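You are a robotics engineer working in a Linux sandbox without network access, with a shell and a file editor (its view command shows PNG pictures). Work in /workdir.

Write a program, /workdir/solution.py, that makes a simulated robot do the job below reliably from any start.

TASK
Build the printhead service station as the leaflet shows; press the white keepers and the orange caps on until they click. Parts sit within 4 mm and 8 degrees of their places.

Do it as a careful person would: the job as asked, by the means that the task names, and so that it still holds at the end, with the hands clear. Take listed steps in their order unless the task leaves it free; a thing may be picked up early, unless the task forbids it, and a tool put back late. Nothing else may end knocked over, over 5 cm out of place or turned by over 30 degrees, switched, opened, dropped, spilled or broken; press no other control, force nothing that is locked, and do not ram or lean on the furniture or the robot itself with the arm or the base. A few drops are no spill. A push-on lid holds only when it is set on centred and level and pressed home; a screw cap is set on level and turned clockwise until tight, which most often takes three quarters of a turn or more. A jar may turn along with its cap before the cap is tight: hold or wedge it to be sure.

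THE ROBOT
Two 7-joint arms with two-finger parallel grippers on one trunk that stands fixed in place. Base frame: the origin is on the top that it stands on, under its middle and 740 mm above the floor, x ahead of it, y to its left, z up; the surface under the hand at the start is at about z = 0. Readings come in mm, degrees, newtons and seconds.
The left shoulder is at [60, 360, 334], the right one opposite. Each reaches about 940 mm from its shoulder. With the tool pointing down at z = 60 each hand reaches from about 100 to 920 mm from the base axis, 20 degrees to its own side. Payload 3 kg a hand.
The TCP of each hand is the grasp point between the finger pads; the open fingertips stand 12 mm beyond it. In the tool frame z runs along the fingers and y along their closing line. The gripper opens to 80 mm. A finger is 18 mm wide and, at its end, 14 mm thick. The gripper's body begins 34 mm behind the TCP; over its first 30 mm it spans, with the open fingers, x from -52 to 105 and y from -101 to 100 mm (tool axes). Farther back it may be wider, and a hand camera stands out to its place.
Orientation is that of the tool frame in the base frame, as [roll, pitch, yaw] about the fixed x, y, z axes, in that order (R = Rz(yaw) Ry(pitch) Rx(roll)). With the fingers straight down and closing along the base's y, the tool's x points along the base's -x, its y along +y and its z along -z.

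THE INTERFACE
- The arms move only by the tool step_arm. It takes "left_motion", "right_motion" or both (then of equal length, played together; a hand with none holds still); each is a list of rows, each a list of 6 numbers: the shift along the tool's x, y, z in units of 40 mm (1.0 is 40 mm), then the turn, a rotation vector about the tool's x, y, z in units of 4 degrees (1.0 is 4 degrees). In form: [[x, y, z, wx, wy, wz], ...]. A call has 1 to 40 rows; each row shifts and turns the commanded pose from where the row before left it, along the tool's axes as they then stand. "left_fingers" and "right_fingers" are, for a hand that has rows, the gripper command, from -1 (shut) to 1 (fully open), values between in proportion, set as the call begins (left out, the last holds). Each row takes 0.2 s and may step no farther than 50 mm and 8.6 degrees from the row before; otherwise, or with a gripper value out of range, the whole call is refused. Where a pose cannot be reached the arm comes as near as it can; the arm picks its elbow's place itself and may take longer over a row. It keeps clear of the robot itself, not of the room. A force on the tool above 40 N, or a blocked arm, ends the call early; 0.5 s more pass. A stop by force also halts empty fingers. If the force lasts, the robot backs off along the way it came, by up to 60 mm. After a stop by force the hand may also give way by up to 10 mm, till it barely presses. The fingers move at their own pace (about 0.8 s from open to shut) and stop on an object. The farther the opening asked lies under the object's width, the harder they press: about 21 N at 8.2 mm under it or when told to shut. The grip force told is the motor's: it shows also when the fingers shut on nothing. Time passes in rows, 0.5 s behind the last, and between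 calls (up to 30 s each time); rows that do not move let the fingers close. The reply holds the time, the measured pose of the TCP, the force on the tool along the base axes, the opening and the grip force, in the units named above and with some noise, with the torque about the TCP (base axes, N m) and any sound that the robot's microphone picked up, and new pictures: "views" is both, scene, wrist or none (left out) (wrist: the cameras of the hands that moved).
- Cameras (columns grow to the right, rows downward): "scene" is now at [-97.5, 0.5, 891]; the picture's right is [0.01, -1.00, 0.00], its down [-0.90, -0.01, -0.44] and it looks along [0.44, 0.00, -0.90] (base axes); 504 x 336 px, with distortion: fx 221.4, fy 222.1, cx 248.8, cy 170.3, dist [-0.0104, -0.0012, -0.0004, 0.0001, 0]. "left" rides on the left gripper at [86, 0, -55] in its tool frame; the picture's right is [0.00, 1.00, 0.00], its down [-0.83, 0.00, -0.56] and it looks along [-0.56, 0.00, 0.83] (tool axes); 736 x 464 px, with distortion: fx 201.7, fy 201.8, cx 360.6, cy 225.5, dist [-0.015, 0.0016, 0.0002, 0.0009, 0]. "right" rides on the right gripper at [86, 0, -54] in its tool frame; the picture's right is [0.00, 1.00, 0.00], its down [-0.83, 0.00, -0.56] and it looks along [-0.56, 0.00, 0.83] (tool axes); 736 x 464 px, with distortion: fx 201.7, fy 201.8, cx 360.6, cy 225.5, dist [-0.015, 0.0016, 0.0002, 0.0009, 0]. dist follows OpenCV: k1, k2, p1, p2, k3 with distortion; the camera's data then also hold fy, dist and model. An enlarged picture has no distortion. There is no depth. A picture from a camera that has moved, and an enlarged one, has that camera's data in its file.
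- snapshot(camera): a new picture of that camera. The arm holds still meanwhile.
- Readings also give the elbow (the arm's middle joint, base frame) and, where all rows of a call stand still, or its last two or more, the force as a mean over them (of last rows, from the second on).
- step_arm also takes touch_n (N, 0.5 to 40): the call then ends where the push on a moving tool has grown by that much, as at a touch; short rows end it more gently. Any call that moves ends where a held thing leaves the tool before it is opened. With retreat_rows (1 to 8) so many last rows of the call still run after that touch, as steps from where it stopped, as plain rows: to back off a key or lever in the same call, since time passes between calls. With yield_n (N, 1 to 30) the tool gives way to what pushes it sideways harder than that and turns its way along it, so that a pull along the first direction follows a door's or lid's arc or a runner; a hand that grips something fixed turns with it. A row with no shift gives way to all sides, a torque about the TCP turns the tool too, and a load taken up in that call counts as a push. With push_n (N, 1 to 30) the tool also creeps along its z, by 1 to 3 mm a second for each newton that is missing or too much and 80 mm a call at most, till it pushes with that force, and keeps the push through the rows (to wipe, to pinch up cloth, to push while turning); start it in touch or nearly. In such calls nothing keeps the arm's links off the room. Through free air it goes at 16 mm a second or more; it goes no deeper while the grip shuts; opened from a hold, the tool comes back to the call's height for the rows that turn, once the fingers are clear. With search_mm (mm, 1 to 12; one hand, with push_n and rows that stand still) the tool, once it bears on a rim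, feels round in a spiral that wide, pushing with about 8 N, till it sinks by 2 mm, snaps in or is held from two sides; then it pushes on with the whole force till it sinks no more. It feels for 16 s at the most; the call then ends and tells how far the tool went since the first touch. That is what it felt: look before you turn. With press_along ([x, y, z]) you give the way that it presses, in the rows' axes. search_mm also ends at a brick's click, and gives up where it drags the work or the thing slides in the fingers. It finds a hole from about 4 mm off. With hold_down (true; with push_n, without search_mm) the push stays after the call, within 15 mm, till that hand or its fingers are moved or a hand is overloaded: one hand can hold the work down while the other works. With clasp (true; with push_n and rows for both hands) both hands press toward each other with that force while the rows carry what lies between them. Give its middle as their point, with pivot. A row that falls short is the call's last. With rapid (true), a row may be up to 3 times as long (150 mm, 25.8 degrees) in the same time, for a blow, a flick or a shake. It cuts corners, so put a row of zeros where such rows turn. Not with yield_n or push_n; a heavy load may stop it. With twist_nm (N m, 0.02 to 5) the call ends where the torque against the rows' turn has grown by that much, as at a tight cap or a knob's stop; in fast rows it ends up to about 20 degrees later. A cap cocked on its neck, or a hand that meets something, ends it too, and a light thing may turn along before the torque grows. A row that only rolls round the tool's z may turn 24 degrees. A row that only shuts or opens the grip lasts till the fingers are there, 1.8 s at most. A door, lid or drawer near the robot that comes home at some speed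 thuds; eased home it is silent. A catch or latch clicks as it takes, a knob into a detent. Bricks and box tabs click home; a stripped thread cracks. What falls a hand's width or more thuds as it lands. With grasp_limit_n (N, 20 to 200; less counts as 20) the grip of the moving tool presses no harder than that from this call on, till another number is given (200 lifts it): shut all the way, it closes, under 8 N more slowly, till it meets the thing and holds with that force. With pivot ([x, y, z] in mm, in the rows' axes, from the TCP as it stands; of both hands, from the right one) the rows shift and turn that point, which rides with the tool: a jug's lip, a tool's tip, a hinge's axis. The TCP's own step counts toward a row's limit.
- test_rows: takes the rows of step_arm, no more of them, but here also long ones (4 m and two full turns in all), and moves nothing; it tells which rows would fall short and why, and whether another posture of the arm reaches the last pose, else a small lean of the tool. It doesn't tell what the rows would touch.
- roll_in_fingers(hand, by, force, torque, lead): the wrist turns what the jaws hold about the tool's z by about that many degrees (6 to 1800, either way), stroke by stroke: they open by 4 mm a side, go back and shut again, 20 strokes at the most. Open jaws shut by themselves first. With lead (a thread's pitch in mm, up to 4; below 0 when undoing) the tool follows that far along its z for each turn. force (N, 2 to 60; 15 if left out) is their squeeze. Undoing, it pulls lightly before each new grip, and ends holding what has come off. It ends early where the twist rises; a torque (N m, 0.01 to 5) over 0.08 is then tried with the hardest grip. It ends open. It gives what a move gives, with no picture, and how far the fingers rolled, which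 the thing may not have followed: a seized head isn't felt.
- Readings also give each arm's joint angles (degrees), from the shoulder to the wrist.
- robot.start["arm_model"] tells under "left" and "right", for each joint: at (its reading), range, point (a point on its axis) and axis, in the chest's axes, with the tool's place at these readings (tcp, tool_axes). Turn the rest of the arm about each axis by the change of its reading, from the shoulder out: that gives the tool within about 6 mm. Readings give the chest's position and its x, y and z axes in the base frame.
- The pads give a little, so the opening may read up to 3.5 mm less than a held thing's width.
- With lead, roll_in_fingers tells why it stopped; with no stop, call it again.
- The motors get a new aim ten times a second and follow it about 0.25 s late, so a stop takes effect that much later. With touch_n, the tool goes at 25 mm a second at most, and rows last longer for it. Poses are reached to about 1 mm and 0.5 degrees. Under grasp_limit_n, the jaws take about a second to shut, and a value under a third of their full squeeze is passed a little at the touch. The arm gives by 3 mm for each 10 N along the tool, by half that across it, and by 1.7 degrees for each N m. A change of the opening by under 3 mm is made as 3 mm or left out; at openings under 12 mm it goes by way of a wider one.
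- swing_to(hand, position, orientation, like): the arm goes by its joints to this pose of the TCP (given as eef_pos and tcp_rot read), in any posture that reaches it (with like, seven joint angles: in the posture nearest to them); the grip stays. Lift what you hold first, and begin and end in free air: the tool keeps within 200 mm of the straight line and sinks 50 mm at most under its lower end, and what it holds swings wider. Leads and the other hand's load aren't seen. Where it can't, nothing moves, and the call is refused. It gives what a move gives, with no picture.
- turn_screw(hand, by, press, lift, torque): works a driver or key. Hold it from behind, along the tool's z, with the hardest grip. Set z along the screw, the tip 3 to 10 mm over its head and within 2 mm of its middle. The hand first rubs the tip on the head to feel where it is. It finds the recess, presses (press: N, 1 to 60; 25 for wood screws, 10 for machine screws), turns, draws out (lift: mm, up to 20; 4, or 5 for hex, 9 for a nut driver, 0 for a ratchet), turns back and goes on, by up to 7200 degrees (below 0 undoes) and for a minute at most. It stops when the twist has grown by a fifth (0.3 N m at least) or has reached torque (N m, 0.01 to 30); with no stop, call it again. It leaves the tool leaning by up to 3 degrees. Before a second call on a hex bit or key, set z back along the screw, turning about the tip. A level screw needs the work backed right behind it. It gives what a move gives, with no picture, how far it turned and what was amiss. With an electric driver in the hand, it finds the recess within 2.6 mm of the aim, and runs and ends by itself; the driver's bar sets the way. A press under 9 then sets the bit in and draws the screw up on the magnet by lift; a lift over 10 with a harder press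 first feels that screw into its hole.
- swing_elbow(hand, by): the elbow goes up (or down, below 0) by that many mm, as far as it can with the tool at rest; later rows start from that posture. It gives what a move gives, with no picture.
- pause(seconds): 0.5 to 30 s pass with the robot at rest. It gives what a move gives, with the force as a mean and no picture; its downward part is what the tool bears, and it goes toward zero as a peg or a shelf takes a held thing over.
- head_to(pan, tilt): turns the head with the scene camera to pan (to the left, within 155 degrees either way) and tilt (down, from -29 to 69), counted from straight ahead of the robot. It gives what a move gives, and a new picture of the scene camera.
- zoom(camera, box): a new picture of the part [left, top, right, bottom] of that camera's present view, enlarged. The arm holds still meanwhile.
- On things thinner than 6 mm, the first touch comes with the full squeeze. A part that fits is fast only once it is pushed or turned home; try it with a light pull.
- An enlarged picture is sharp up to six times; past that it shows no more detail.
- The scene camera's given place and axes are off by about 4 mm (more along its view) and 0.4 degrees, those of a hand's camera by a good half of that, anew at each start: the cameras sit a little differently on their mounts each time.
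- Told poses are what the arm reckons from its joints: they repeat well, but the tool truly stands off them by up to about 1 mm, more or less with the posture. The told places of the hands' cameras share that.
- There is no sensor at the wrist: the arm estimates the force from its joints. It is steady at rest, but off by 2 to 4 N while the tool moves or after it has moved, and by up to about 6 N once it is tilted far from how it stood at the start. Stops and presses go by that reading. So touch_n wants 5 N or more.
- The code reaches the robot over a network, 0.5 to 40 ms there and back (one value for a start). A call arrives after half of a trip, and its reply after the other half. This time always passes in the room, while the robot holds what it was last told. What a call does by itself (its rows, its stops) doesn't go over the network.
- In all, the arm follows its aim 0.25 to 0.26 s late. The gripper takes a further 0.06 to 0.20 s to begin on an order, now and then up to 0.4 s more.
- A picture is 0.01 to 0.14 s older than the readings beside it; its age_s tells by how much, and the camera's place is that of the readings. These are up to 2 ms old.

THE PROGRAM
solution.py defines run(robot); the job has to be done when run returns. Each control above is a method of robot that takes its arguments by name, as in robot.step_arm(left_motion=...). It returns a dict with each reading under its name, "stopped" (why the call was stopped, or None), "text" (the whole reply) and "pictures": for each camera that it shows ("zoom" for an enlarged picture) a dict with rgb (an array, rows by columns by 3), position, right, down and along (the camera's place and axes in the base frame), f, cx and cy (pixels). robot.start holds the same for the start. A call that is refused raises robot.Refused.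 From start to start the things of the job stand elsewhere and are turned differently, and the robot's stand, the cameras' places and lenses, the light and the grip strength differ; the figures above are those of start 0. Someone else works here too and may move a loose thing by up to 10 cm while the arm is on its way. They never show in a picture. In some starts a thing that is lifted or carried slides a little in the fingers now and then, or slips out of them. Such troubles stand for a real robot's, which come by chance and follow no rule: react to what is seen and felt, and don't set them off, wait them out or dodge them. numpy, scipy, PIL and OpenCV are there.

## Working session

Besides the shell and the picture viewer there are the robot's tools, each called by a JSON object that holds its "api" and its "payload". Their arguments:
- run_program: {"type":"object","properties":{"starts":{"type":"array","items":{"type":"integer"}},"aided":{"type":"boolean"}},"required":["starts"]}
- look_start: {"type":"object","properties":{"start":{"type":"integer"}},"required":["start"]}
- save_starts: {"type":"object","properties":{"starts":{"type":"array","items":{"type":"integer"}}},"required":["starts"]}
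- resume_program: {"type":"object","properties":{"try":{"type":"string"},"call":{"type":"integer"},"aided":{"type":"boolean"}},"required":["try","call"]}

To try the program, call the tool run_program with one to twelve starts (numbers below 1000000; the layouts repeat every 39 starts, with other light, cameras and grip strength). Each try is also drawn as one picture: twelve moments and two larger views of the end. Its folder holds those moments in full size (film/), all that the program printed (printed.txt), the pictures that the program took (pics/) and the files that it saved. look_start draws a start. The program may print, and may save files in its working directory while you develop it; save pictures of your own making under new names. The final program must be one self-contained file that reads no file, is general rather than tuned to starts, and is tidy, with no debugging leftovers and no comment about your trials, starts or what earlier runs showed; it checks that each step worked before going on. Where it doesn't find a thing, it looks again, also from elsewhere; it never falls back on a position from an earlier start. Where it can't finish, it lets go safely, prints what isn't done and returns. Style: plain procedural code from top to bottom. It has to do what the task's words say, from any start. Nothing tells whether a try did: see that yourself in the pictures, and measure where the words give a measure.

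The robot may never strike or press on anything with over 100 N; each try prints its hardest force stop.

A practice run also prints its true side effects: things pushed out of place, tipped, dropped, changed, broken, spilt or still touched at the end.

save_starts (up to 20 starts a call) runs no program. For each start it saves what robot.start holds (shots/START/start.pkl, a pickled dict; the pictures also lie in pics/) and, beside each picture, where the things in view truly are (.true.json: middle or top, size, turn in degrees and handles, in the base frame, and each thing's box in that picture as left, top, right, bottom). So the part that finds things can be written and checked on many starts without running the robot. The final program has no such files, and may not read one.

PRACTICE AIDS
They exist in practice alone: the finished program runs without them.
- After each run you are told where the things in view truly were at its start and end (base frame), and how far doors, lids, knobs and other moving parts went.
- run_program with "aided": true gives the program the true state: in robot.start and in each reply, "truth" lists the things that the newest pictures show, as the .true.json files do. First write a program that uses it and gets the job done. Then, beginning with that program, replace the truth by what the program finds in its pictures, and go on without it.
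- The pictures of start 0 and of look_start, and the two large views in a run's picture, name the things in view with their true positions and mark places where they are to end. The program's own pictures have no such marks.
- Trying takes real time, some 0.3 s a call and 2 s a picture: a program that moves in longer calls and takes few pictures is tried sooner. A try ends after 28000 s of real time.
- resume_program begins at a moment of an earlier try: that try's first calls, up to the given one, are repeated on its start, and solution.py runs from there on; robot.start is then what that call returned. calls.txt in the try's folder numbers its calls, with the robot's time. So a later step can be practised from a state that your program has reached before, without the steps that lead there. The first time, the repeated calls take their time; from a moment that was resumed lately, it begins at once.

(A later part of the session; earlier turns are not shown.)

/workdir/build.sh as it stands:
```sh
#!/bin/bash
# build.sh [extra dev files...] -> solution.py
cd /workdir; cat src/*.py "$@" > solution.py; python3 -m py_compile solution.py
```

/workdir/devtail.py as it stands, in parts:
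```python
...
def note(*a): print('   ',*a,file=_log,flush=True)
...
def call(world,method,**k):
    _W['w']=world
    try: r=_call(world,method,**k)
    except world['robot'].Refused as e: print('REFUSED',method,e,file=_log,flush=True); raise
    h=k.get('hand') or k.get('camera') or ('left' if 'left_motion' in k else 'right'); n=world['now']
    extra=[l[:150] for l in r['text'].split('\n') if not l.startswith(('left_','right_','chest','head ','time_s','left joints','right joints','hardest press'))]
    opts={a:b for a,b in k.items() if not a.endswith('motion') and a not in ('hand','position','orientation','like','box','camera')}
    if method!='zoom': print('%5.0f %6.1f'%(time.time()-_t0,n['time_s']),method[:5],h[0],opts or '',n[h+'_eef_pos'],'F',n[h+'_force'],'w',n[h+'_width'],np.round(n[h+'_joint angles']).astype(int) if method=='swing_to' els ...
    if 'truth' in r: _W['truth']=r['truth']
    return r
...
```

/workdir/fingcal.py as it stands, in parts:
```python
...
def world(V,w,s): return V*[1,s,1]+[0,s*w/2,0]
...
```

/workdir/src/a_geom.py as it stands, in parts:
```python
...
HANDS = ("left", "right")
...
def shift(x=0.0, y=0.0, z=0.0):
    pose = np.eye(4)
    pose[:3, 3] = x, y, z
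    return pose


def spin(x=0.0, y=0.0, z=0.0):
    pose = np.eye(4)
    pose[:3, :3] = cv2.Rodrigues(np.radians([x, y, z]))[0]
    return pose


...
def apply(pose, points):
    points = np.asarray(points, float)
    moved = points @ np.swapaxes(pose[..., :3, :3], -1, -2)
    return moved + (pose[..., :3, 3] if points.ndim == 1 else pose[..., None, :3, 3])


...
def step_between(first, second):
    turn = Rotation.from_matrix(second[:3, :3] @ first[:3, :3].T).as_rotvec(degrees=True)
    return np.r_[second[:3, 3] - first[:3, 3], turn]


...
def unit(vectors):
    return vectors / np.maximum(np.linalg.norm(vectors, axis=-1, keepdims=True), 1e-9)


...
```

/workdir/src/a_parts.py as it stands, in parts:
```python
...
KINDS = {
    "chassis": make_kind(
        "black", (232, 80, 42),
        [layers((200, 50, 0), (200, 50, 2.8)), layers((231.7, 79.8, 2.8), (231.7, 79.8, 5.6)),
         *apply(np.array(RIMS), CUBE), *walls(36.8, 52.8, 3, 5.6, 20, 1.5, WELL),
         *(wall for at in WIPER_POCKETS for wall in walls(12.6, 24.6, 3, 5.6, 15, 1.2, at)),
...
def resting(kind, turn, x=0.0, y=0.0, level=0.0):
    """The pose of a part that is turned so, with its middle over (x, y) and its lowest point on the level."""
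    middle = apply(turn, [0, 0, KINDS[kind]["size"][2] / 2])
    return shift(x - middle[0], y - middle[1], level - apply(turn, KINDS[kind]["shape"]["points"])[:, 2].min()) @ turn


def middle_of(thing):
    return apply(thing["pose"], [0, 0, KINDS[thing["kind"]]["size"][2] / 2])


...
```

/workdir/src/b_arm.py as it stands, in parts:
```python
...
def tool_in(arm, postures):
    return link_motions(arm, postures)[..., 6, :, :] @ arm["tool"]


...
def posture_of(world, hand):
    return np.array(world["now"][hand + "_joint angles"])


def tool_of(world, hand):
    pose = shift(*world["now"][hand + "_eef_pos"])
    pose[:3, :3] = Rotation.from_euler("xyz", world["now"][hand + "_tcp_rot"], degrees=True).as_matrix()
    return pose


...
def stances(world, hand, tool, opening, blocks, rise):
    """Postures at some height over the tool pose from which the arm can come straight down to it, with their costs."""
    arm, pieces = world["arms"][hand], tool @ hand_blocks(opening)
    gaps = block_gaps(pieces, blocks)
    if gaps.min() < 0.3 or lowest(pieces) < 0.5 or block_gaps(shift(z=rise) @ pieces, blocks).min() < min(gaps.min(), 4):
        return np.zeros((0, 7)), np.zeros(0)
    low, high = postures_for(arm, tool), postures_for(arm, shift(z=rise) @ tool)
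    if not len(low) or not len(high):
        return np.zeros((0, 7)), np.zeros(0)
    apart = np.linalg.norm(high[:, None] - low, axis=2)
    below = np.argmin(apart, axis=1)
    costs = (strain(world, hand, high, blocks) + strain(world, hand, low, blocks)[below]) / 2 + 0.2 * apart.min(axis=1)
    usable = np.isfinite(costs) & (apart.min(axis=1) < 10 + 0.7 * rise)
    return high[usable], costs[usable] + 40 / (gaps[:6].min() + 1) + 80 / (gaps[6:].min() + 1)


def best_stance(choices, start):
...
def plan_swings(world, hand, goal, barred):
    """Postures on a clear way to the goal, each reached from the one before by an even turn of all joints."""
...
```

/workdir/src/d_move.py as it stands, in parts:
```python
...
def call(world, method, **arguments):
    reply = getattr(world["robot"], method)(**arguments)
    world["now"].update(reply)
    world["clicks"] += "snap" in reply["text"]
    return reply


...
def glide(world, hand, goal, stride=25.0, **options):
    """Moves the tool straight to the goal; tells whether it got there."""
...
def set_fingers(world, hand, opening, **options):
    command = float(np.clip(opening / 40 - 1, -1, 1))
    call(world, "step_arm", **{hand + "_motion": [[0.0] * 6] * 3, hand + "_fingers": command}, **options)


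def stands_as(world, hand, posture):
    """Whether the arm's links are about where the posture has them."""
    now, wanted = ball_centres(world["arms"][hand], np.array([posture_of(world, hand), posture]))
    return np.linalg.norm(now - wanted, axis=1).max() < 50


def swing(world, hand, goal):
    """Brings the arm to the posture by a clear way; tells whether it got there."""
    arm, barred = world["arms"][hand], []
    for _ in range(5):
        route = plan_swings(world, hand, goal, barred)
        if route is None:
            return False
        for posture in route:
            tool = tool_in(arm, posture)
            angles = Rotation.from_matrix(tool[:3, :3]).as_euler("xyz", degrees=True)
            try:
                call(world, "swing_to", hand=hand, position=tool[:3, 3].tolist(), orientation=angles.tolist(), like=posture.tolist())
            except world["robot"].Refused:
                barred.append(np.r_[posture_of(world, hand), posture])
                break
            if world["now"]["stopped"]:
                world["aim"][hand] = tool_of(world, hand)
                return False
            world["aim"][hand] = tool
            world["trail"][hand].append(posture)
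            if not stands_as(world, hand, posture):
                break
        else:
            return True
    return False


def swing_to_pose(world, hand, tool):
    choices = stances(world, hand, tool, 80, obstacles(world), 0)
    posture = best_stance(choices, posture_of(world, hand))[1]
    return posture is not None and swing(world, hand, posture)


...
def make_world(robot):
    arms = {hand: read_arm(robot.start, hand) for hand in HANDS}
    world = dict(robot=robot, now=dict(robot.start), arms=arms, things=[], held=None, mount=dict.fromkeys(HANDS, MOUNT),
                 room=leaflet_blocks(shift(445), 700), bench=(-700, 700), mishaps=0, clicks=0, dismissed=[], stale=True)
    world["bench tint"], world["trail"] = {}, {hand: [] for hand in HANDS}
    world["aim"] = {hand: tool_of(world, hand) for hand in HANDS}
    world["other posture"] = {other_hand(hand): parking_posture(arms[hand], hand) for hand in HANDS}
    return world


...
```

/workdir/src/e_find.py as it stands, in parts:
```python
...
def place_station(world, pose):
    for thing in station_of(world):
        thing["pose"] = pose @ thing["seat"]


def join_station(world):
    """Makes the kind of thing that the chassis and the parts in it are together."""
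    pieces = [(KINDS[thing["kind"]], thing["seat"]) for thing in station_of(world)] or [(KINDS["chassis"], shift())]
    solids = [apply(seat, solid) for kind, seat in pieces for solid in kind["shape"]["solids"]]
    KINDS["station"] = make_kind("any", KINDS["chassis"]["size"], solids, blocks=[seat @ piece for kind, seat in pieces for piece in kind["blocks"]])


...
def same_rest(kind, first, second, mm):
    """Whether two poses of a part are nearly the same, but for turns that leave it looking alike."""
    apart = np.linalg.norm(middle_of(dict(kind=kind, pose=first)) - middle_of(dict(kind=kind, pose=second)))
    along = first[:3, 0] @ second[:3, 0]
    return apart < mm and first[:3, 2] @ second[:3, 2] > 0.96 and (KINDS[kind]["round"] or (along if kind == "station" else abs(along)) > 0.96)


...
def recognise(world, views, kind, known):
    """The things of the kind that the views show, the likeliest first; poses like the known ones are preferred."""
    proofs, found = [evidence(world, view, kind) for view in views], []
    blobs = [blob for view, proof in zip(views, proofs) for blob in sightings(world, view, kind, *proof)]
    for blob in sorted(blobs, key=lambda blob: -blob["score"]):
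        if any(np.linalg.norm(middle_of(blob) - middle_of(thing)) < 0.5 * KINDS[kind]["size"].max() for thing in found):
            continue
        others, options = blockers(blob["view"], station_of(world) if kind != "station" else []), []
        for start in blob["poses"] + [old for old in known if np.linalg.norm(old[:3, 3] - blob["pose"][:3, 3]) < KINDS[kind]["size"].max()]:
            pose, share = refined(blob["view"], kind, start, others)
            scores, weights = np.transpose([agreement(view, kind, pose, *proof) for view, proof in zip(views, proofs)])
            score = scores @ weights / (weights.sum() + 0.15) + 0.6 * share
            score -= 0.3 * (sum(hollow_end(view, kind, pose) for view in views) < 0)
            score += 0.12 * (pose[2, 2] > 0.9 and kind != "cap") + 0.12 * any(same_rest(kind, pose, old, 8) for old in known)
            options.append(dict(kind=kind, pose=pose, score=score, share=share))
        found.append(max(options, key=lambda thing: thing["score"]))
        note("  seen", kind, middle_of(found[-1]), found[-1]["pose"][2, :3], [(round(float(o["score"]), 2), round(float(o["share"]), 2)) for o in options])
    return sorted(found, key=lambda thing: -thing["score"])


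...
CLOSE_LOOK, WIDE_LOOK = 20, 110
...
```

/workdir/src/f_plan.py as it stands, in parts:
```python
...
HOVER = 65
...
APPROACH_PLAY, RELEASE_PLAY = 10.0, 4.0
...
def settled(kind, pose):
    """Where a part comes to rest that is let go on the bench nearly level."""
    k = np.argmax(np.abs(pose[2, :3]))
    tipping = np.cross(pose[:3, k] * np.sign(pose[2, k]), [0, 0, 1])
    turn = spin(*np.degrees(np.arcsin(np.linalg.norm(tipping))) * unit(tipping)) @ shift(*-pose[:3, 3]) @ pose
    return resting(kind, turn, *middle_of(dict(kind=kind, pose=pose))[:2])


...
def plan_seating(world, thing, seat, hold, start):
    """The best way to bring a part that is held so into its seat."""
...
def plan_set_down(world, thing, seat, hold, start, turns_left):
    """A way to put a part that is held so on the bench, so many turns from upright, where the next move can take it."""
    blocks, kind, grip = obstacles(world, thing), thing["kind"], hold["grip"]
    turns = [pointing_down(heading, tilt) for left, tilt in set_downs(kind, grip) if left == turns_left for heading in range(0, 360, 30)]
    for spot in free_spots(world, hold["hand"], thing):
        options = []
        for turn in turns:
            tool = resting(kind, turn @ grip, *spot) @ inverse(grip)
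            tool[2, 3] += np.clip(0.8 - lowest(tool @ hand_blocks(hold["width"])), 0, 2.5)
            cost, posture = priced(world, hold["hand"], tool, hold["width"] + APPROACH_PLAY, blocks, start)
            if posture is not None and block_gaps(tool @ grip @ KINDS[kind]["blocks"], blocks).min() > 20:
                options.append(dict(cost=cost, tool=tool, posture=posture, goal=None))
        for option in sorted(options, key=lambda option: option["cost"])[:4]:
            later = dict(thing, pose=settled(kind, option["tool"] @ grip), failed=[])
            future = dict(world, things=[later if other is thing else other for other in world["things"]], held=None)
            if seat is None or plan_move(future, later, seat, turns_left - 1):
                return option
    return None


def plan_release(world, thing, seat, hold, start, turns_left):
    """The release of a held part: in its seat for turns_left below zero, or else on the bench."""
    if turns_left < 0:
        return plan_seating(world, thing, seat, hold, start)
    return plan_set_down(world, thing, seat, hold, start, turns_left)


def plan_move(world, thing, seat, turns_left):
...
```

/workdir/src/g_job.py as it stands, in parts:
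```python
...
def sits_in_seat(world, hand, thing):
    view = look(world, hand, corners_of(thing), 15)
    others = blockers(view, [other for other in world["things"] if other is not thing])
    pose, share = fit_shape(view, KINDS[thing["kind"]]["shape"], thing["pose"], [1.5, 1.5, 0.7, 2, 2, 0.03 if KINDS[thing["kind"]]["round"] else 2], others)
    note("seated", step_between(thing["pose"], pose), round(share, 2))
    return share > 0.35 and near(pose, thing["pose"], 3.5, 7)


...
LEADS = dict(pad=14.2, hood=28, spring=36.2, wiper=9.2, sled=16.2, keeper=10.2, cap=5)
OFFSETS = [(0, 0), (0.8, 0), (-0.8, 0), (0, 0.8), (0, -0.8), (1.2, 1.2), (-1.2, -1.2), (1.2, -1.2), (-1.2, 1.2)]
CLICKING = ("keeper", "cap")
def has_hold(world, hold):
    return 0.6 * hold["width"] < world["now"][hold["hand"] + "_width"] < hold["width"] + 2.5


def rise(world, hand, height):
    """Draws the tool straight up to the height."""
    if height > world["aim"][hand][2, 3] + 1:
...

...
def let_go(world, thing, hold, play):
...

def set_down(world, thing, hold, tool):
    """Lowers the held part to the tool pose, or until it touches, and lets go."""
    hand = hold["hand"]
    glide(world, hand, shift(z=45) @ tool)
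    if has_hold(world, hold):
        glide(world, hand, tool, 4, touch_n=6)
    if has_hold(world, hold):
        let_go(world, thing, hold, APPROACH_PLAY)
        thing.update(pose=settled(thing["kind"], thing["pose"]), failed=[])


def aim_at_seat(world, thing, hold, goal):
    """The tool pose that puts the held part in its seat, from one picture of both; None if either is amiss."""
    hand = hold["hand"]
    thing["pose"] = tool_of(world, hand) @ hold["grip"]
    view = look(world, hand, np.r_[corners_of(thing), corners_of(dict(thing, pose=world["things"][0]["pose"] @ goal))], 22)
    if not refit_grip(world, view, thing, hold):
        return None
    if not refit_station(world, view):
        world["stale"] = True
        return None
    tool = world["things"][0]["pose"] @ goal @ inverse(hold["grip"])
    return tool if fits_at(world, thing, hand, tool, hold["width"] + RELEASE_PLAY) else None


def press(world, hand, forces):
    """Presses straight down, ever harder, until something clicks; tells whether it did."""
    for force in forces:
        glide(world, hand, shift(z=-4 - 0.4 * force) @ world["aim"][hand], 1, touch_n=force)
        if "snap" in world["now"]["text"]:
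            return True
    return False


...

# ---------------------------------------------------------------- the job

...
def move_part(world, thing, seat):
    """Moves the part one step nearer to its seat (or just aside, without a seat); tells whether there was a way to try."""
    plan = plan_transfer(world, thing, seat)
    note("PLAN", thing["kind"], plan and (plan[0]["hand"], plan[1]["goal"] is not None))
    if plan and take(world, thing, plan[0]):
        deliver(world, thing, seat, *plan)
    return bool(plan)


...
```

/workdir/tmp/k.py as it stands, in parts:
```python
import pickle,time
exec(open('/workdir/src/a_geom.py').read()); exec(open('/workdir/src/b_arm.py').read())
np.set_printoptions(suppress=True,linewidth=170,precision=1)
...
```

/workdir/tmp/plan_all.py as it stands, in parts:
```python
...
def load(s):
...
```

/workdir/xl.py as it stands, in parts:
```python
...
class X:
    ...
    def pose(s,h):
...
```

```bash
cd /workdir; grep -h "EXP\|down \|PUT BACK\|FELL\|seated\|REFUSED" runs/018_start6/log.txt | cut -c1-230 | head -90
```

```text
    EXP pad 0.9 0 first [ 1.08 -0.37  0.63 -0.03  0.32 -0.  ]
    EXP pad 0 -1.4 first [-1.86 -0.6  12.32 -0.14 -0.05 -0.25]
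    EXP searched [-2.26 -1.5   0.52 -0.21 -0.17 -0.25] ["right joints allow a turn about the tool's z of: [20.0, -90.0]", 'the right tool went since the first touch: [-0.6, -0.8, -11.5]', 'stopped in row 1 (right hand): it sank an
    EXP pad -1.6 1.4 first [ 1.38  1.99 13.99  0.35 -0.15  0.09]
    EXP searched [ 1.48  0.29  0.69  0.04 -0.14 -0.41] ["right joints allow a turn about the tool's z of: [20.0, -90.0]", 'the right tool went since the first touch: [0.0, -1.8, -13.1]', 'stopped in row 1 (right hand): it sank and
    down [ 0.26  0.45 12.3  -0.29  0.23 -0.15]
    down [ 0.26 -1.05  0.6   0.01 -0.1   0.25]
    seated [ 0.12 -0.81  0.62  0.36  0.04  0.48] 0.84
    EXP hood 0.9 0 first [ 0.37 -0.51  0.28  0.17 -0.08 -0.14]
    EXP hood 0 -1.4 first [-2.02 -0.38  0.09 -0.02 -0.16  0.2 ]
    EXP hood -1.6 1.4 first [ 1.34  1.33 13.51 -0.04  0.28 -0.26]
    EXP searched [ 0.74  0.63  0.21 -0.14  0.25 -0.26] ["right joints allow a turn about the tool's z of: [110.0, 0.0]", 'the right tool went since the first touch: [-0.6, -0.7, -13.2]', 'stopped in row 1 (right hand): it sank and
    down [-0.65  0.33  0.03 -0.04 -0.17 -0.14]
    seated [-0.43  0.6   0.07  0.14 -0.1  -0.08] 0.8
REFUSED swing_to it found no way there; nothing moved
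REFUSED swing_to it found no way there; nothing moved
REFUSED swing_to it found no way there; nothing moved
REFUSED swing_to it found no way there; nothing moved
REFUSED swing_to it found no way there; nothing moved
    EXP spring 0.9 0 first [ 0.32 -1.    1.3  -0.06  0.27  0.01]
    EXP spring 0 -1.4 first [-1.01 -1.46  2.92  0.05 -0.3  -0.11]
    EXP spring -1.6 1.4 first [ 0.06  2.55 37.68  0.06  0.11  0.  ]
    EXP searched [ 2.96 -0.35 27.08  0.52 -0.07  0.02] ["right joints allow a turn about the tool's z of: [180.0, -210.0]", 'the right tool went since the first touch: [3.0, -3.7, -9.9]', 'stopped in row 1 (right hand): it sank an
    down [ 0.14  0.65 26.61 -0.37 -0.21 -0.05]
    down [ 0.14 -0.95 26.11  0.19  0.37 -0.07]
    down [ 0.34  0.35 26.41  0.24 -0.13 -0.05]
    down [ 0.04  0.35 26.51  0.14 -0.16 -0.05]
    down [-0.66  0.05 26.41 -0.27 -0.18 -0.05]
    down [ 1.14 -1.15 26.61 -0.32  0.32  0.43]
    down [-0.86  0.85 26.51  0.14 -0.16 -0.05]
    down [-0.66 -1.25 26.21  0.14 -0.16 -0.15]
    down [ 0.44  1.75 26.01  0.19  0.37 -0.07]
    PUT BACK
    down [ 1.01  0.13  0.27 -0.13  0.18  0.02]
    seated [ 0.17 -0.1  -0.03 -0.4   0.39 -0.  ] 0.75
    down [ 0.25  0.04 -0.92 -0.18 -0.27 -0.02]
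    seated [ 0.01  0.6   0.14 -2.04 -0.41  0.  ] 0.76
    EXP wiper 0.9 0 first [ 0.4  -0.5   0.11  0.1   0.07 -0.  ]
    EXP wiper 0 -1.4 first [-0.56 -0.42  7.3  -0.22  0.03 -0.09]
    EXP searched [-7.36 -0.42 -0.2  -0.29 -0.1   0.91] ["right joints allow a turn about the tool's z of: [180.0, -210.0]", 'the right tool went since the first touch: [-6.2, -0.6, -0.3]']
    PUT BACK
    down [-0.15  0.23  0.31  0.18  0.08 -0.11]
    seated [ 0.06 -0.37  0.37  0.44  0.24 -0.28] 0.78
    down [-0.4   0.24  0.16 -0.1  -0.04 -0.22]
    seated [-0.58  0.96  0.37  0.04  0.2  -0.15] 0.79
    EXP sled 0.9 0 first [ 0.55 -0.2   0.41 -0.09 -0.08 -0.06]
    EXP sled 0 -1.4 first [-1.71 -0.44  0.64 -0.03 -0.07 -0.18]
    EXP sled -1.6 1.4 first [ 0.89  1.64 15.69 -0.17 -0.12  0.29]
    EXP searched [ 0.69 -0.76 -0.01  1.15  0.68 -0.  ] ["right joints allow a turn about the tool's z of: [200.0, -210.0]", 'the right tool went since the first touch: [-0.1, -2.4, -15.2]', 'stopped in row 1 (right hand): it sank 
    down [-0.03  0.16  0.47 -0.23  0.24  0.06]
    seated [-0.08  0.23  0.36 -0.17  0.06  0.1 ] 0.78
    EXP keeper 0 -1.4 first [-0.78 -0.01  8.95  0.01 -0.2   0.25]
    EXP searched [-4.48 -0.11  0.65  0.1  -0.18  0.25] ["right joints allow a turn about the tool's z of: [170.0, -210.0]", 'the right tool went since the first touch: [-3.6, 0.5, -1.3]', 'heard: snap', 'stopped in row 1 (right ha
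    seated [-3.61 -0.27  0.58 -1.03 -2.91 -0.02] 0.66
    down [ 0.31 -0.36  2.03  0.1   0.06  0.15]
    seated [ 0.06 -0.44  1.05  0.44  0.   -0.  ] 0.76
    EXP cap 0 -1.4 first [-0.99 -0.14  0.83  0.08 -0.23  0.1 ]
    seated [-0.56 -0.45  0.71  1.54  0.37 -0.24] 0.81
REFUSED swing_to it found no way there; nothing moved
REFUSED swing_to it found no way there; nothing moved
REFUSED swing_to it found no way there; nothing moved
REFUSED swing_to it found no way there; nothing moved
REFUSED swing_to it found no way there; nothing moved
    EXP cap -1.6 1.4 first [ 1.53  2.26  3.46  0.26 -0.22  0.05]
    EXP searched [ 0.73  1.26 -0.44  0.22  0.29  0.64] ["right joints allow a turn about the tool's z of: [190.0, -210.0]", 'the right tool went since the first touch: [-0.7, -1.0, -3.5]', 'heard: snap', 'stopped in row 1 (right h
    seated [1.01 0.62 0.76 1.44 0.51 0.62] 0.8
    EXP cap 0.9 0 first [ 0.26  0.08  0.6  -0.05  0.01  0.21]
    seated [ 0.46 -0.84  0.6   1.6   0.7   0.68] 0.81
    EXP cap 0 -1.4 first [-0.6  -0.2   0.17  0.24  0.12  0.05]
    seated [-1.22 -0.44  0.82  1.32  0.43 -0.06] 0.8
```

```bash
cd /workdir; grep -h "EXP\|down \|PUT BACK\|FELL\|seated\|REFUSED" runs/018_start24/log.txt | cut -c1-130 | head -90; tail -3 runs/018_start24/log.txt; tail -2 runs/018_start24/calls.txt
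```

```text
    EXP pad 0.9 0 first [ 0.25 -0.62 13.05 -0.17  0.11 -0.15]
    EXP searched [-0.25  0.08  0.75  0.03  0.11 -0.45] ["left joints allow a turn about the tool's z of: [220.0, -200.0]", 'the le
    EXP pad 0 -1.4 first [-1.29 -0.09  0.68 -0.03  0.07 -0.06]
    EXP pad -1.6 1.4 first [ 1.1   1.73  0.37  0.1   0.12 -0.05]
    down [ 0.38  0.07  0.8  -0.15 -0.17 -0.04]
    seated [ 0.42 -0.34  0.77 -0.3   0.02  0.05] 0.85
    EXP hood 0.9 0 first [ 0.19 -0.58  0.54 -0.05 -0.08  0.02]
    EXP hood 0 -1.4 first [-1.35 -0.92 14.62 -0.03 -0.1  -0.01]
    EXP searched [-1.25 -0.42  0.12 -0.03 -0.1   0.69] ["left joints allow a turn about the tool's z of: [130.0, -280.0]", 'the le
    EXP hood -1.6 1.4 first [ 2.16  1.53  0.46 -0.02 -0.22 -0.1 ]
    down [-0.92  0.03  0.44 -0.03 -0.11  0.16]
    seated [-1.19 -0.46  0.53 -0.12 -0.    0.26] 0.82
    EXP spring 0.9 0 first [-0.64 -1.19 -1.3   0.05 -0.21  0.14]
    EXP spring 0 -1.4 first [-0.75 -0.27 -1.92  0.1   0.18  0.14]
    EXP spring -1.6 1.4 first [ 1.45  1.52 33.7  -0.37 -0.14 -0.36]
    EXP searched [ 0.05  1.62 -2.7  -0.37 -0.14 -0.26] ["left joints allow a turn about the tool's z of: [130.0, -270.0]", 'the le
    down [ 0.68 -0.58 33.04  0.05  0.07 -0.15]
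    down [-1.02 -0.78 32.14  0.05  0.07 -0.15]
    down [ 0.58  1.22 32.94  0.05  0.07  0.35]
    down [ 0.68 -0.08 32.74 -0.35 -0.24 -0.15]
    down [-0.72 -0.28 32.14  0.05  0.07 -0.15]
    down [ 1.58 -0.78 32.94  0.05  0.07 -0.15]
    down [-1.42  0.72 -2.96  0.05  0.07  0.35]
    seated [ 1.19  0.42 -0.33 -0.59  1.35 -0.  ] 0.8
    down [-0.15 -0.59 -0.56  0.22 -0.06 -0.12]
    seated [-0.48  0.51  0.33 -1.02 -0.22  0.  ] 0.71
    EXP wiper 0.9 0 first [-0.23 -0.4   8.34  0.03 -0.06  0.05]
    EXP searched [ 1.17 -0.4   0.84 -0.17  0.03 -0.05] ["right joints allow a turn about the tool's z of: [280.0, -40.0]", 'the ri
    EXP wiper 0 -1.4 first [-1.02  0.1   8.86 -0.11  0.15 -0.06]
    EXP searched [-0.82  0.    0.66  0.09  0.05 -0.06] ["right joints allow a turn about the tool's z of: [280.0, -40.0]", 'the ri
    EXP wiper -1.6 1.4 first [ 1.35  1.47  8.37  0.06  0.08 -0.26]
    EXP searched [ 0.45  0.27  0.67  0.36  0.09 -0.26] ["right joints allow a turn about the tool's z of: [280.0, -40.0]", 'the ri
    down [ 0.53  0.66  7.71 -0.14  0.07 -0.21]
    down [-0.27 -0.44  8.61 -0.14  0.07  0.29]
    down [ 0.13  0.36  0.71  0.17 -0.32 -0.21]
    seated [ 0.17 -0.2   0.33  0.19  0.22 -0.14] 0.8
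    down [ 0.19  0.31  0.58 -0.19 -0.11  0.08]
    seated [ 0.11  0.62  0.33 -0.13  0.21  0.27] 0.79
    EXP sled 0.9 0 first [ 0.2  -0.61 14.22  0.02 -0.04 -0.23]
    EXP searched [-0.1   0.59  0.22  0.12  0.06 -0.03] ["left joints allow a turn about the tool's z of: [220.0, -170.0]", 'the le
    EXP sled 0 -1.4 first [-1.15 -0.46  0.38  0.22  0.    0.09]
    EXP sled -1.6 1.4 first [ 1.22  1.64  0.88 -0.46  0.09 -0.07]
    down [ 0.25 -0.15  0.52  0.2   0.06 -0.03]
    seated [ 0.18 -0.1   0.17  0.09  0.03  0.01] 0.78
    EXP keeper 0 -1.4 first [-0.52 -0.07  1.56  0.08  0.04 -0.08]
    seated [-1.53  0.52  0.9  -0.28 -0.15  0.  ] 0.78
REFUSED swing_to it found no way there; nothing moved
    down [-0.13 -0.48  0.55 -0.17 -0.04 -0.18]
    seated [-0.01 -0.39  1.07 -0.59  0.04 -0.  ] 0.72
REFUSED swing_to it found no way there; nothing moved
    EXP cap 0 -1.4 first [-1.05 -0.15  3.07 -0.22  0.08  0.05]
    EXP searched [-0.35 -0.15 -0.13 -0.52 -0.02  0.15] ["left joints allow a turn about the tool's z of: [220.0, -180.0]", 'the le
    seated [-0.37  0.32  0.6  -0.85 -0.07  0.18] 0.74
    EXP cap -1.6 1.4 first [ 1.11  0.97  1.54 -0.25  0.01  0.16]
    seated [ 0.86  1.07  1.1  -1.33  0.26  0.13] 0.77
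    EXP cap 0.9 0 first [-0.16 -0.48  2.26  0.31 -0.1  -0.12]
    seated [-1.9  -1.99  0.54  1.78  0.26 -0.36] 0.79
    EXP cap 0 -1.4 first [-0.52 -0.15 -0.21 -0.06 -0.09 -0.19]
    seated [-1.63  0.71  0.74 -0.96 -0.14 -0.15] 0.78
 1522  760.6 swing l  [616.0, 338.3, 432.5] F [-0.2, 0.5, 1.5] w 32.3 [  4 -14  -1 128  -4  40  -8]
 1523  762.0 swing l  [429.5, 519.2, 329.4] F [-0.4, -0.6, -0.7] w 32.3 [-19 -25  -4 145  -2  60  -2]
    END
552 760.6 s swing_to
553 762.0 s swing_to
```

```bash
cd /workdir; grep -n "swing\|REFUSED\|PLAN\|INSPECT\|PUT BACK" runs/018_start6/log.txt | grep -B4 -A4 REFUSED | cut -c1-170; echo; grep -n "swing\|REFUSED\|PLAN\|INSPECT\|PUT BACK" runs/018_start24/log.txt | grep -B3 -A3 REFUSED | cut -c1-170; grep -c . runs/018_start6/calls.txt; head -5 runs/018_start6/calls.txt; ls runs/018_start6 | grep -v "^v[0-9]"
```

```text
149:  231  116.7 swing r  [391.7, 337.4, 94.2] F [-0.1, -0.3, 0.3] w 56.2 [ 63  59   3  62  -3  59 -53]
158:  252  128.1 swing r  [215.0, 246.9, 100.0] F [0.2, 1.0, -0.2] w 48.6 [  53   35   24  110  -20   40 -107]
219:    PLAN spring ('right', True)
220:  369  173.7 swing r  [370.1, 228.8, 126.4] F [-1.3, 0.5, 0.1] w 52.6 [  37   41   32   96  -38   57 -141]
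221:REFUSED swing_to it found no way there; nothing moved
222:  373  175.2 swing r  [386.7, 240.9, 112.0] F [-1.3, -0.8, 0.9] w 52.6 [  33   49   39   89  -44   62 -164]
223:REFUSED swing_to it found no way there; nothing moved
224:REFUSED swing_to it found no way there; nothing moved
225:  375  177.1 swing r  [355.1, 308.5, 132.9] F [-0.3, 0.3, 0.4] w 52.6 [  36   51   41   86  -49   53 -127]
226:REFUSED swing_to it found no way there; nothing moved
227:  377  178.1 swing r  [355.0, 309.2, 183.9] F [-0.3, 0.8, 0.0] w 52.6 [  33   48   46   86  -48   58 -129]
228:REFUSED swing_to it found no way there; nothing moved
229:    PLAN spring ('right', True)
230:  388  184.2 swing r  [241.1, 330.1, 86.7] F [-0.7, -1.3, 0.0] w 52.6 [  38   63   52   82  -53   62 -101]
239:  409  194.8 swing r  [320.2, 205.3, 122.9] F [-1.2, 1.1, -0.5] w 11.5 [ 43  33  25 106 -25  50 -97]
240:  415  197.0 swing r  [238.2, 163.9, 93.2] F [-0.5, 1.0, 0.9] w 11.5 [ 70  24   1 126  -1  30 -34]
--
730:    PLAN cap ('right', False)
731: 1438  718.1 swing l  [429.9, 520.2, 330.2] F [1.9, 0.4, 0.8] w 37.8 [-19 -25  -4 145  -2  60  -2]
732: 1443  721.5 swing r  [466.4, -199.6, 129.2] F [-0.2, 0.8, -0.8] w 31.7 [-33   6  55 151 -95  29  68]
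733: 1445  723.3 swing r  [278.7, 13.6, 185.3] F [0.8, -0.7, -2.2] w 31.7 [ -48   45   84  153 -121   13   94]
734:REFUSED swing_to it found no way there; nothing moved
735: 1448  724.6 swing r  [179.0, -34.2, 150.7] F [0.7, 0.5, 0.3] w 31.7 [ -53   53   85  168 -137   25  105]
736:REFUSED swing_to it found no way there; nothing moved
737: 1449  725.8 swing r  [239.4, -61.9, 151.3] F [-0.4, 0.3, -0.5] w 31.7 [ -65   55   84  169 -139   26  104]
738:REFUSED swing_to it found no way there; nothing moved
739: 1451  726.9 swing r  [179.1, -35.0, 151.1] F [0.8, 0.5, -0.5] w 31.7 [ -54   53   85  169 -137   25  105]
740:REFUSED swing_to it found no way there; nothing moved
741: 1453  727.8 swing r  [179.5, -35.1, 151.2] F [0.9, 0.4, -0.5] w 31.7 [ -54   53   85  169 -137   25  105]
742:REFUSED swing_to it found no way there; nothing moved
743:    PLAN cap ('left', False)
744: 1461  732.4 swing r  [278.7, 13.8, 185.2] F [-1.9, -0.8, -1.1] w 31.7 [ -47   44   84  153 -121   13   94]
745: 1463  734.2 swing r  [469.3, -269.4, 113.3] F [-1.8, 0.8, 0.4] w 31.7 [-40   7  49 153 -96  22  61]
746: 1467  737.2 swing r  [430.5, -519.7, 330.0] F [-1.5, -0.5, 0.0] w 31.7 [-21 -25  -2 145  -1  60  -2]

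555:    PLAN keeper ('left', True)
556:  952  469.1 swing l  [253.1, -191.3, 139.4] F [-0.8, 1.2, -0.7] w 17.8 [ 54  23  16 120  -4  38  20]
557:  954  470.7 swing l  [236.6, -291.8, 83.2] F [0.2, 3.7, 0.5] w 17.8 [ 45  48  35  95 -35  48 -18]
566:REFUSED swing_to it found no way there; nothing moved
567:  972  481.0 swing l  [399.8, -249.3, 118.6] F [0.5, 2.4, -1.6] w 13.0 [ 46  41  18  95 -27  44 -29]
568:  975  482.2 swing l  [316.4, -219.8, 115.5] F [0.8, 3.2, 0.4] w 13.0 [ 60  31   7 108  -6  40 -19]
585:    INSPECT cap 20
--
605:    PLAN cap ('left', False)
606: 1058  520.2 swing l  [440.3, 188.5, 111.7] F [1.1, 0.4, 0.6] w 38.3 [  14    4   11  154   26   20 -109]
607: 1059  521.7 swing l  [383.2, 104.4, 80.9] F [0.8, 0.5, 1.8] w 38.3 [  16   12   15  148   60   34 -143]
616:REFUSED swing_to it found no way there; nothing moved
617: 1086  535.2 swing l  [443.9, 104.7, 133.7] F [0.4, 2.8, 3.1] w 26.2 [  0  10  26 142  48  40 -28]
618: 1090  537.3 swing l  [386.7, 103.7, 82.5] F [-0.4, -0.9, 3.6] w 26.2 [ 10  20  16 136  35  56  28]
623:    PLAN cap ('left', True)
623
1 1.4 s step_arm
2 5.7 s step_arm
3 7.4 s swing_to
4 8.9 s swing_to
5 8.9 s zoom
calls.txt
film
film.png
log.txt
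pics
printed.txt
solution.py
```

```bash
cd /workdir; grep -B3 -A3 "left the tool" runs/01[3-8]*/log.txt | grep -v "view\|seen" | cut -c1-230 | head -60
```

```text
runs/015_start1/log.txt-    took [-0.32  0.48  0.   -0.06 -0.08 -0.14] 49.0 48.3
runs/015_start1/log.txt-  650  381.9 step_ l  [288.5, 491.8, 94.3] F [1.4, -0.1, 1.4] w 48.3 
runs/015_start1/log.txt-REFUSED swing_to it found no way there; nothing moved
runs/015_start1/log.txt:  653  383.6 swing l  [314.5, 486.8, 95.3] F [1.6, 0.5, 1.8] w 2.7 [-64  18  49 147 144 -28  50] stopped (left hand): the held thing left the tool; the commanded pose is now the measured one
runs/015_start1/log.txt-    FELL
runs/015_start1/log.txt-  654  384.6 step_ l  [313.6, 487.0, 120.6] F [1.8, -0.2, 0.3] w 0.0 
runs/015_start1/log.txt-    INSPECT hood 110
--
runs/015_start13/log.txt-  371  220.7 step_ r {'right_fingers': -1.0} [321.6, 252.2, 28.7] F [1.4, 1.5, 0.8] w 39.5 
runs/015_start13/log.txt-    took [ 0.15  0.48  0.2  -0.1  -0.    0.17] 52.0 39.5
runs/015_start13/log.txt-  373  222.2 step_ r  [321.0, 251.7, 93.2] F [1.5, 0.8, 0.4] w 39.5 
runs/015_start13/log.txt:  376  224.7 swing r  [318.8, 110.5, 96.3] F [0.5, 0.5, 0.4] w 0.0 [ 56  21   5 130  -4  29 -41] stopped (right hand): the held thing left the tool; the commanded pose is now the measured one
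runs/015_start13/log.txt-    FELL
runs/015_start13/log.txt-  377  225.6 step_ r  [318.4, 110.8, 119.5] F [0.8, 1.0, -0.3] w 0.0 
runs/015_start13/log.txt-    INSPECT pad 110
--
runs/016_start13/log.txt-    took [ 0.24 -0.18  0.3  -0.22 -0.04 -0.25] 24.0 23.2
runs/016_start13/log.txt-  328  176.5 step_ r  [294.5, 359.9, 91.2] F [0.5, 2.1, -0.6] w 23.2 
runs/016_start13/log.txt-  332  179.0 swing r  [342.8, 214.5, 197.6] F [2.0, 1.8, -0.4] w 23.2 [ 45  25  21 108 -14  47 -98]
runs/016_start13/log.txt:  335  180.9 swing r  [310.4, 89.5, 119.6] F [2.3, 1.4, 1.1] w 0.0 [ 53  15   7 135  -5  30 -51] heard: thud stopped (right hand): the held thing left the tool; the commanded pose is now the measured one
runs/016_start13/log.txt-    FELL
runs/016_start13/log.txt-    INSPECT wiper 110
runs/016_start13/log.txt-  341  184.5 swing r  [330.3, 55.1, 133.7] F [0.8, 1.2, 1.0] w 0.0 [ 52  11   4 138  -1  31 -62]
--
runs/016_start13/log.txt- 1048  587.6 step_ r {'right_fingers': -1.0} [414.7, 180.0, 15.7] F [2.0, 0.9, 0.3] w 26.5 
runs/016_start13/log.txt-    took [ 0.11  0.12 -0.25  0.09  0.1  -0.06] 28.0 26.5
runs/016_start13/log.txt- 1051  589.2 step_ r  [415.4, 179.9, 80.9] F [2.5, 0.5, -1.4] w 26.5 
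runs/016_start13/log.txt: 1055  591.4 swing r  [401.8, 297.3, 185.7] F [1.3, 0.7, 0.4] w 0.0 [ 55  41  14  84 -37  54  56] heard: thud stopped (right hand): the held thing left the tool; the commanded pose is now the measured one
runs/016_start13/log.txt-    FELL
runs/016_start13/log.txt-    INSPECT cap 110
runs/016_start13/log.txt- 1060  595.2 swing r  [367.5, 277.2, 127.4] F [0.9, 0.9, 0.6] w 0.0 [59 42  6 88 -5 51 37]
```

```bash
cd /workdir; for r in runs/01[3-8]*; do echo $r $(grep -c "  grip" $r/log.txt) $(grep "  grip" $r/log.txt | tr -d '[]' | awk '{m=sqrt($2*$2+$4*$4); a=sqrt($6*$6); if ((m>2.0||a>3)&&$8>0.55) printf "(%.1f %.1f) ", m, a}'); done 2>/dev/null | cut -c1-250
```

```text
runs/013_start1 0
runs/013_start13 0
runs/013_start25 0
runs/014_start1 8
runs/014_start13 0
runs/014_start25 0
runs/015_start1 16 (5.1 1.0) (5.3 1.1)
runs/015_start13 36
runs/015_start25 62 (2.1 0.8) (2.5 0.8)
runs/016_start1 52
runs/016_start13 56 (3.6 4.1) (1.3 4.2) (2.8 2.5) (2.4 2.8) (2.1 0.8) (2.5 0.8)
runs/017_start1 0
runs/018_start24 112 (3.9 5.1) (4.3 3.0) (4.2 2.2) (4.4 2.6) (4.0 2.0) (4.1 2.3) (3.8 0.9) (3.3 1.9) (1.4 3.1) (2.1 0.7) (2.4 2.3) (2.1 1.3) (2.1 0.8) (2.8 0.7)
runs/018_start6 114 (2.1 6.9) (1.7 5.4) (1.0 4.8) (1.5 5.5) (2.4 5.4) (2.0 5.6) (0.6 3.3)
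```

```bash
cd /workdir; cp -r src tmp/src_1230; python3 - <<'EOF'
import re
def sub(path, old, new, count=1):
    s=open(path).read(); assert s.count(old)>=1, (path, old[:60]); open(path,'w').write(s.replace(old,new,count))
g='src/g_job.py'
s=open(g).read()
a=s.index('def set_down('); b=s.index('def aim_at_seat(')
s=s[:a]+'''def set_down(world, thing, hold, tool):
    """Lowers the held part to the tool pose and lets go, unless something stops it well above that."""
    hand = hold["hand"]
    glide(world, hand, shift(z=45) @ tool)
    if has_hold(world, hold):
        glide(world, hand, tool, 4, touch_n=6)
    short = tool_of(world, hand)[2, 3] - tool[2, 3]
    if has_hold(world, hold) and short < 14:
        if short > 1.5:
            glide(world, hand, shift(z=-min(short, 4)) @ world["aim"][hand])
        let_go(world, thing, hold, APPROACH_PLAY)
        thing.update(pose=settled(thing["kind"], thing["pose"]), failed=[])
    else:
        rise(world, hand, tool[2, 3] + HOVER)


'''+s[b:]
a=s.index('def press(world'); b=s.index('# ---------------------------------------------------------------- the job')
s=s[:a]+'''def press(world, hand, forces, heard):
    """Presses straight down, ever harder, until there have been more clicks than were heard before."""
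    for force in forces:
        if world["clicks"] == heard:
            glide(world, hand, shift(z=-4 - 0.4 * force) @ world["aim"][hand], 1, touch_n=force)


def press_with_fingertips(world, hand, thing, heard):
    tool = tool_of(world, hand)
    top = apply(thing["pose"], [0, 0, KINDS[thing["kind"]]["size"][2]])
    tool[:3, 3] = top - 12 * tool[:3, 2]
    set_fingers(world, hand, 0)
    if glide(world, hand, shift(z=12) @ tool):
        glide(world, hand, shift(z=-4) @ tool, 2, touch_n=7)
        press(world, hand, (16, 26, 36), heard)
    rise(world, hand, tool[2, 3] + HOVER)


def feel_round(world, hand, radius):
    """Presses down lightly while the tool goes once round a small level circle."""
    aim, angles = world["aim"][hand], np.radians(np.arange(0, 361, 45))
    circle = np.pad(radius * np.c_[np.cos(angles), np.sin(angles)], ((1, 2), (0, 1)))
    rows = np.pad(np.diff(circle, axis=0) @ aim[:3, :3] / 40, ((0, 0), (0, 3)))
    call(world, "step_arm", **{hand + "_motion": rows.tolist()}, push_n=8, press_along=(-aim[2, :3]).tolist())
    tool = tool_of(world, hand)
    world["aim"][hand] = tool if world["now"]["stopped"] else shift(z=tool[2, 3] - aim[2, 3]) @ aim


def insert(world, thing, hold, goal):
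    """Lowers the held part into its seat, feeling for the way where it catches; tells whether it went in."""
    hand, above, heard = hold["hand"], LEADS[thing["kind"]] + 7, world["clicks"]
    tool = aim_at_seat(world, thing, hold, goal)
    for x, y in OFFSETS:
        if tool is None or not glide(world, hand, shift(z=above) @ tool, 15):
            return False
        tool = aim_at_seat(world, thing, hold, goal)
        if tool is None or not glide(world, hand, shift(x, y, above) @ tool):
            return False
        glide(world, hand, shift(x, y, -5) @ tool, 2.5, touch_n=7)
        for radius in (0.8, 1.5, 2.2, None):
            short = tool_of(world, hand)[2, 3] - tool[2, 3]
            note("down", step_between(tool, tool_of(world, hand)))
            if world["clicks"] > heard or short < 3 and has_hold(world, hold):
                return True
            if radius and has_hold(world, hold):
                feel_round(world, hand, radius)
        rise(world, hand, tool[2, 3] + above)
    return False


def seat_part(world, thing, seat, hold, goal):
    """Puts the held part in its seat, presses it home if it is one that clicks, and checks it."""
    hand, clicks, heard = hold["hand"], thing["kind"] in CLICKING, world["clicks"]
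    if not insert(world, thing, hold, goal):
        return
    if clicks:
        press(world, hand, (16, 24), heard)
    let_go(world, thing, hold, RELEASE_PLAY)
    thing["pose"] = world["things"][0]["pose"] @ seat
    sits = sits_in_seat(world, hand, thing)
    if clicks and sits and world["clicks"] == heard:
        press_with_fingertips(world, hand, thing, heard)
    if world["clicks"] > heard if clicks else sits:
        thing["seat"] = seat
        join_station(world)
    else:
        thing["doubt"] = WIDE_LOOK
        world["mishaps"] += 1


def carries(world, hold):
    return world["held"] is not None and has_hold(world, hold)


def put_back(world, thing, hold):
    """Puts the held part down where it came from, or else on a free spot, or else on whatever is under it."""
    hand = hold["hand"]
    note("PUT BACK")
    rise(world, hand, 100)
    for turns_left in (None, 0, 1, 0, 1, 2):
        if carries(world, hold):
            world["stances"] = {}
            release = hold if turns_left is None else plan_set_down(world, thing, None, hold, posture_of(world, hand), turns_left)
            if release and swing(world, hand, release["posture"]):
                set_down(world, thing, hold, release["tool"])
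    if carries(world, hold):
        glide(world, hand, shift(z=10 - world["aim"][hand][2, 3]) @ world["aim"][hand], 5, touch_n=6)
        let_go(world, thing, hold, APPROACH_PLAY)
        thing["doubt"] = WIDE_LOOK
    thing["failed"].append((hand, hold["tool"]))


def deliver(world, thing, seat, hold, release):
    """Takes the held part to its release; if that goes wrong, it is put back, or noted as fallen."""
    hand = hold["hand"]
    for _ in range(3):
        if release and carries(world, hold) and swing(world, hand, release["posture"]):
            if release["turns left"] < 0:
                seat_part(world, thing, seat, hold, release["goal"])
            else:
                set_down(world, thing, hold, release["tool"])
            break
        if release and carries(world, hold):
            world["stances"] = {}
            release = plan_release(world, thing, seat, hold, posture_of(world, hand), release["turns left"])
    if carries(world, hold):
        put_back(world, thing, hold)
    if world["held"]:
        note("FELL")
        thing.update(pose=resting(thing["kind"], spin(), *tool_of(world, hand)[:2, 3]), doubt=WIDE_LOOK, failed=[])
        world["held"] = None
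        world["mishaps"] += 1
        rise(world, hand, 120)


'''+s[b:]
s=s.replace('OFFSETS = [(0, 0), (0.8, 0), (-0.8, 0), (0, 0.8), (0, -0.8), (1.2, 1.2), (-1.2, -1.2), (1.2, -1.2), (-1.2, 1.2)]','OFFSETS = [(0, 0), (0, 0), (1.2, 0), (-0.6, 1), (-0.6, -1)]')
s=s.replace('plan[1]["goal"] is not None','plan[1]["turns left"]')
open(g,'w').write(s)
f='src/f_plan.py'
sub(f,'''    if turns_left < 0:
        return plan_seating(world, thing, seat, hold, start)
    return plan_set_down(world, thing, seat, hold, start, turns_left)''','''    if turns_left < 0:
        release = plan_seating(world, thing, seat, hold, start)
    else:
        release = plan_set_down(world, thing, seat, hold, start, turns_left)
    return release and {**release, "turns left": turns_left}''')
sub(f,'options.append(dict(cost=cost, tool=tool, posture=posture, goal=None))','options.append(dict(cost=cost, tool=tool, posture=posture))')
b='src/b_arm.py'
sub(b,'''    usable = np.isfinite(costs) & (apart.min(axis=1) < 10 + 0.7 * rise)
''','''    usable = np.isfinite(costs) & (apart.min(axis=1) < 10 + 0.7 * rise)
    for posture in world["unreached"][hand]:
        usable &= np.abs(high - posture).max(axis=1) > 12
''')
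d='src/d_move.py'
s=open(d).read()
a=s.index('def swing(world'); b=s.index('def swing_to_pose(')
s=s[:a]+'''def swing(world, hand, goal):
    """Brings the arm to the posture by a clear way; tells whether it got there."""
    arm, barred = world["arms"][hand], []
    for _ in range(6):
        route = plan_swings(world, hand, goal, barred) if sum((swung[7:] == goal).all() for swung in barred) < 3 else None
        if route is None:
            break
        for posture in route:
            tool = tool_in(arm, posture)
            angles = Rotation.from_matrix(tool[:3, :3]).as_euler("xyz", degrees=True)
            try:
                call(world, "swing_to", hand=hand, position=tool[:3, 3].tolist(), orientation=angles.tolist(), like=posture.tolist())
            except world["robot"].Refused:
                barred.append(np.r_[posture_of(world, hand), posture])
                break
            if world["now"]["stopped"]:
                world["aim"][hand] = tool_of(world, hand)
                return False
            world["aim"][hand] = tool
            world["trail"][hand].append(posture)
            if not stands_as(world, hand, posture):
                break
        else:
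            return True
    world["unreached"][hand].append(goal)
    return False


'''+s[b:]
s=s.replace('''    world["bench tint"], world["trail"] = {}, {hand: [] for hand in HANDS}
''','''    world["bench tint"], world["trail"], world["unreached"] = {}, {hand: [] for hand in HANDS}, {hand: [] for hand in HANDS}
''')
open(d,'w').write(s)
sub('src/e_find.py','score += 0.12 * (pose[2, 2] > 0.9 and kind != "cap") + 0.12 * any(same_rest(kind, pose, old, 8) for old in known)',
 'score += max(0.11 * (pose[2, 2] > 0.9 and kind != "cap"), 0.14 * any(same_rest(kind, pose, old, 8) for old in known))')
sub('devtail.py',"print('REFUSED',method,e,file=_log,flush=True)","print('REFUSED',method,str(e)[:60],k.get('hand'),np.round(k.get('position',[0])),np.round(k.get('like',[0])).astype(int),'from',np.round(world['now'].get(k.get('hand','left')+'_joint angles')).astype(int),file=_log,flush=True)")
EOF
grep -n "unreached" src/*.py; python3 - <<'EOF'
import pickle,numpy as np
s=pickle.load(open('/workdir/shots/0/start.pkl','rb')); print(s['arm_model']['left']['range'])
EOF
```

```text
src/b_arm.py:152:    for posture in world["unreached"][hand]:
src/d_move.py:71:    world["unreached"][hand].append(goal)
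src/d_move.py:138:    world["bench tint"], world["trail"], world["unreached"] = {}, {hand: [] for hand in HANDS}, {hand: [] for hand in HANDS}
[[-164.0, 164.0], [-99.0, 99.0], [-164.0, 164.0], [6.0, 174.0], [-164.0, 164.0], [-33.0, 179.0], [-209.0, 119.0]]
```

```bash
cd /workdir; python3 - <<'EOF'
s=open('src/g_job.py').read()
s=s.replace('''                return
    world["stale"] = True
''','''                return
    world["stale"], world["unreached"] = True, {hand: [] for hand in HANDS}
''')
open('src/g_job.py','w').write(s)
EOF
cat > tmp/inject.py <<'EOF'

# ===== injected troubles (development only): PLAN maps start number -> set of troubles
import os
_S=int(os.getcwd().split('start')[-1]) if 'start' in os.getcwd() else -1
_rng=np.random.default_rng(_S+7); _T=PLAN.get(_S,{}); _cnt={}
def _once(tag,kind,n=1):
    _cnt[tag,kind]=_cnt.get((tag,kind),0)+1
    return _cnt[tag,kind]<=n
if 'wiggle' in _T:
    _insert=insert
    def insert(world,thing,hold,goal):
        a=_rng.uniform(0,6.28); r=_rng.uniform(1.5,2.6); OFFSETS[0]=(r*np.cos(a),r*np.sin(a)); note('EXP offset',thing['kind'],np.round(OFFSETS[0],1))
        return _insert(world,thing,hold,goal)
def _drop(world,hand,way):
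    note('EXP drop',world['held']['kind'],way)
    w=world['now'][hand+'_width']; aim=world['aim'][hand]
    set_fingers(world,hand,w-1.5) if False else None
    glide(world,hand,shift(*way)@aim,max(np.linalg.norm(way)/4,1),**{hand+'_fingers':float(np.clip((w+5)/40-1,-1,1))})
    set_fingers(world,hand,w+5); call(world,'pause',seconds=0.5); set_fingers(world,hand,0); set_fingers(world,hand,0)
_deliver=deliver
def deliver(world,thing,seat,hold,release):
    k=thing['kind']; hand=hold['hand']
    if k in _T.get('bench',()) and _once('bench',k):
        d=(release['tool'][:3,3]-hold['tool'][:3,3])*[1,1,0]; d=unit(d)*min(np.linalg.norm(d)*0.5,_rng.uniform(60,140))
        rise(world,hand,_rng.uniform(90,150)); _drop(world,hand,d)
    elif k in _T.get('station',()) and release['turns left']<0 and _once('station',k):
        if swing(world,hand,release['posture']): _drop(world,hand,np.r_[_rng.normal(0,18,2),0])
    return _deliver(world,thing,seat,hold,release)
_take=take
def take(world,thing,hold):
    return _take(world,thing,hold)
_move=move_part
def move_part(world,thing,seat):
    k=thing['kind']; a=_rng.uniform(0,6.28); d=_rng.uniform(30,100)*np.array([np.cos(a),np.sin(a),0])
    if k in _T.get('moved',()) and _once('moved',k):
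        m=middle_of(thing); thing['pose']=shift(*(m+d))@spin(z=_rng.uniform(-40,40))@shift(*-m)@thing['pose']; note('EXP moved',k,d)
    if k in _T.get('chassis',()) and _once('chassis',k):
        place_station(world,shift(*d)@world['things'][0]['pose']@spin(z=_rng.uniform(-20,20))); note('EXP moved chassis',d)
    return _move(world,thing,seat)
EOF
cat > tmp/plan.py <<'EOF'

ALL=('pad','hood','spring','wiper','sled','keeper','cap')
PLAN={8:{'wiggle':1},11:{'wiggle':1},12:{'bench':ALL},15:{'station':ALL}}
EOF
./build.sh devtail.py tmp/plan.py tmp/inject.py
```

```text
(no output)
```

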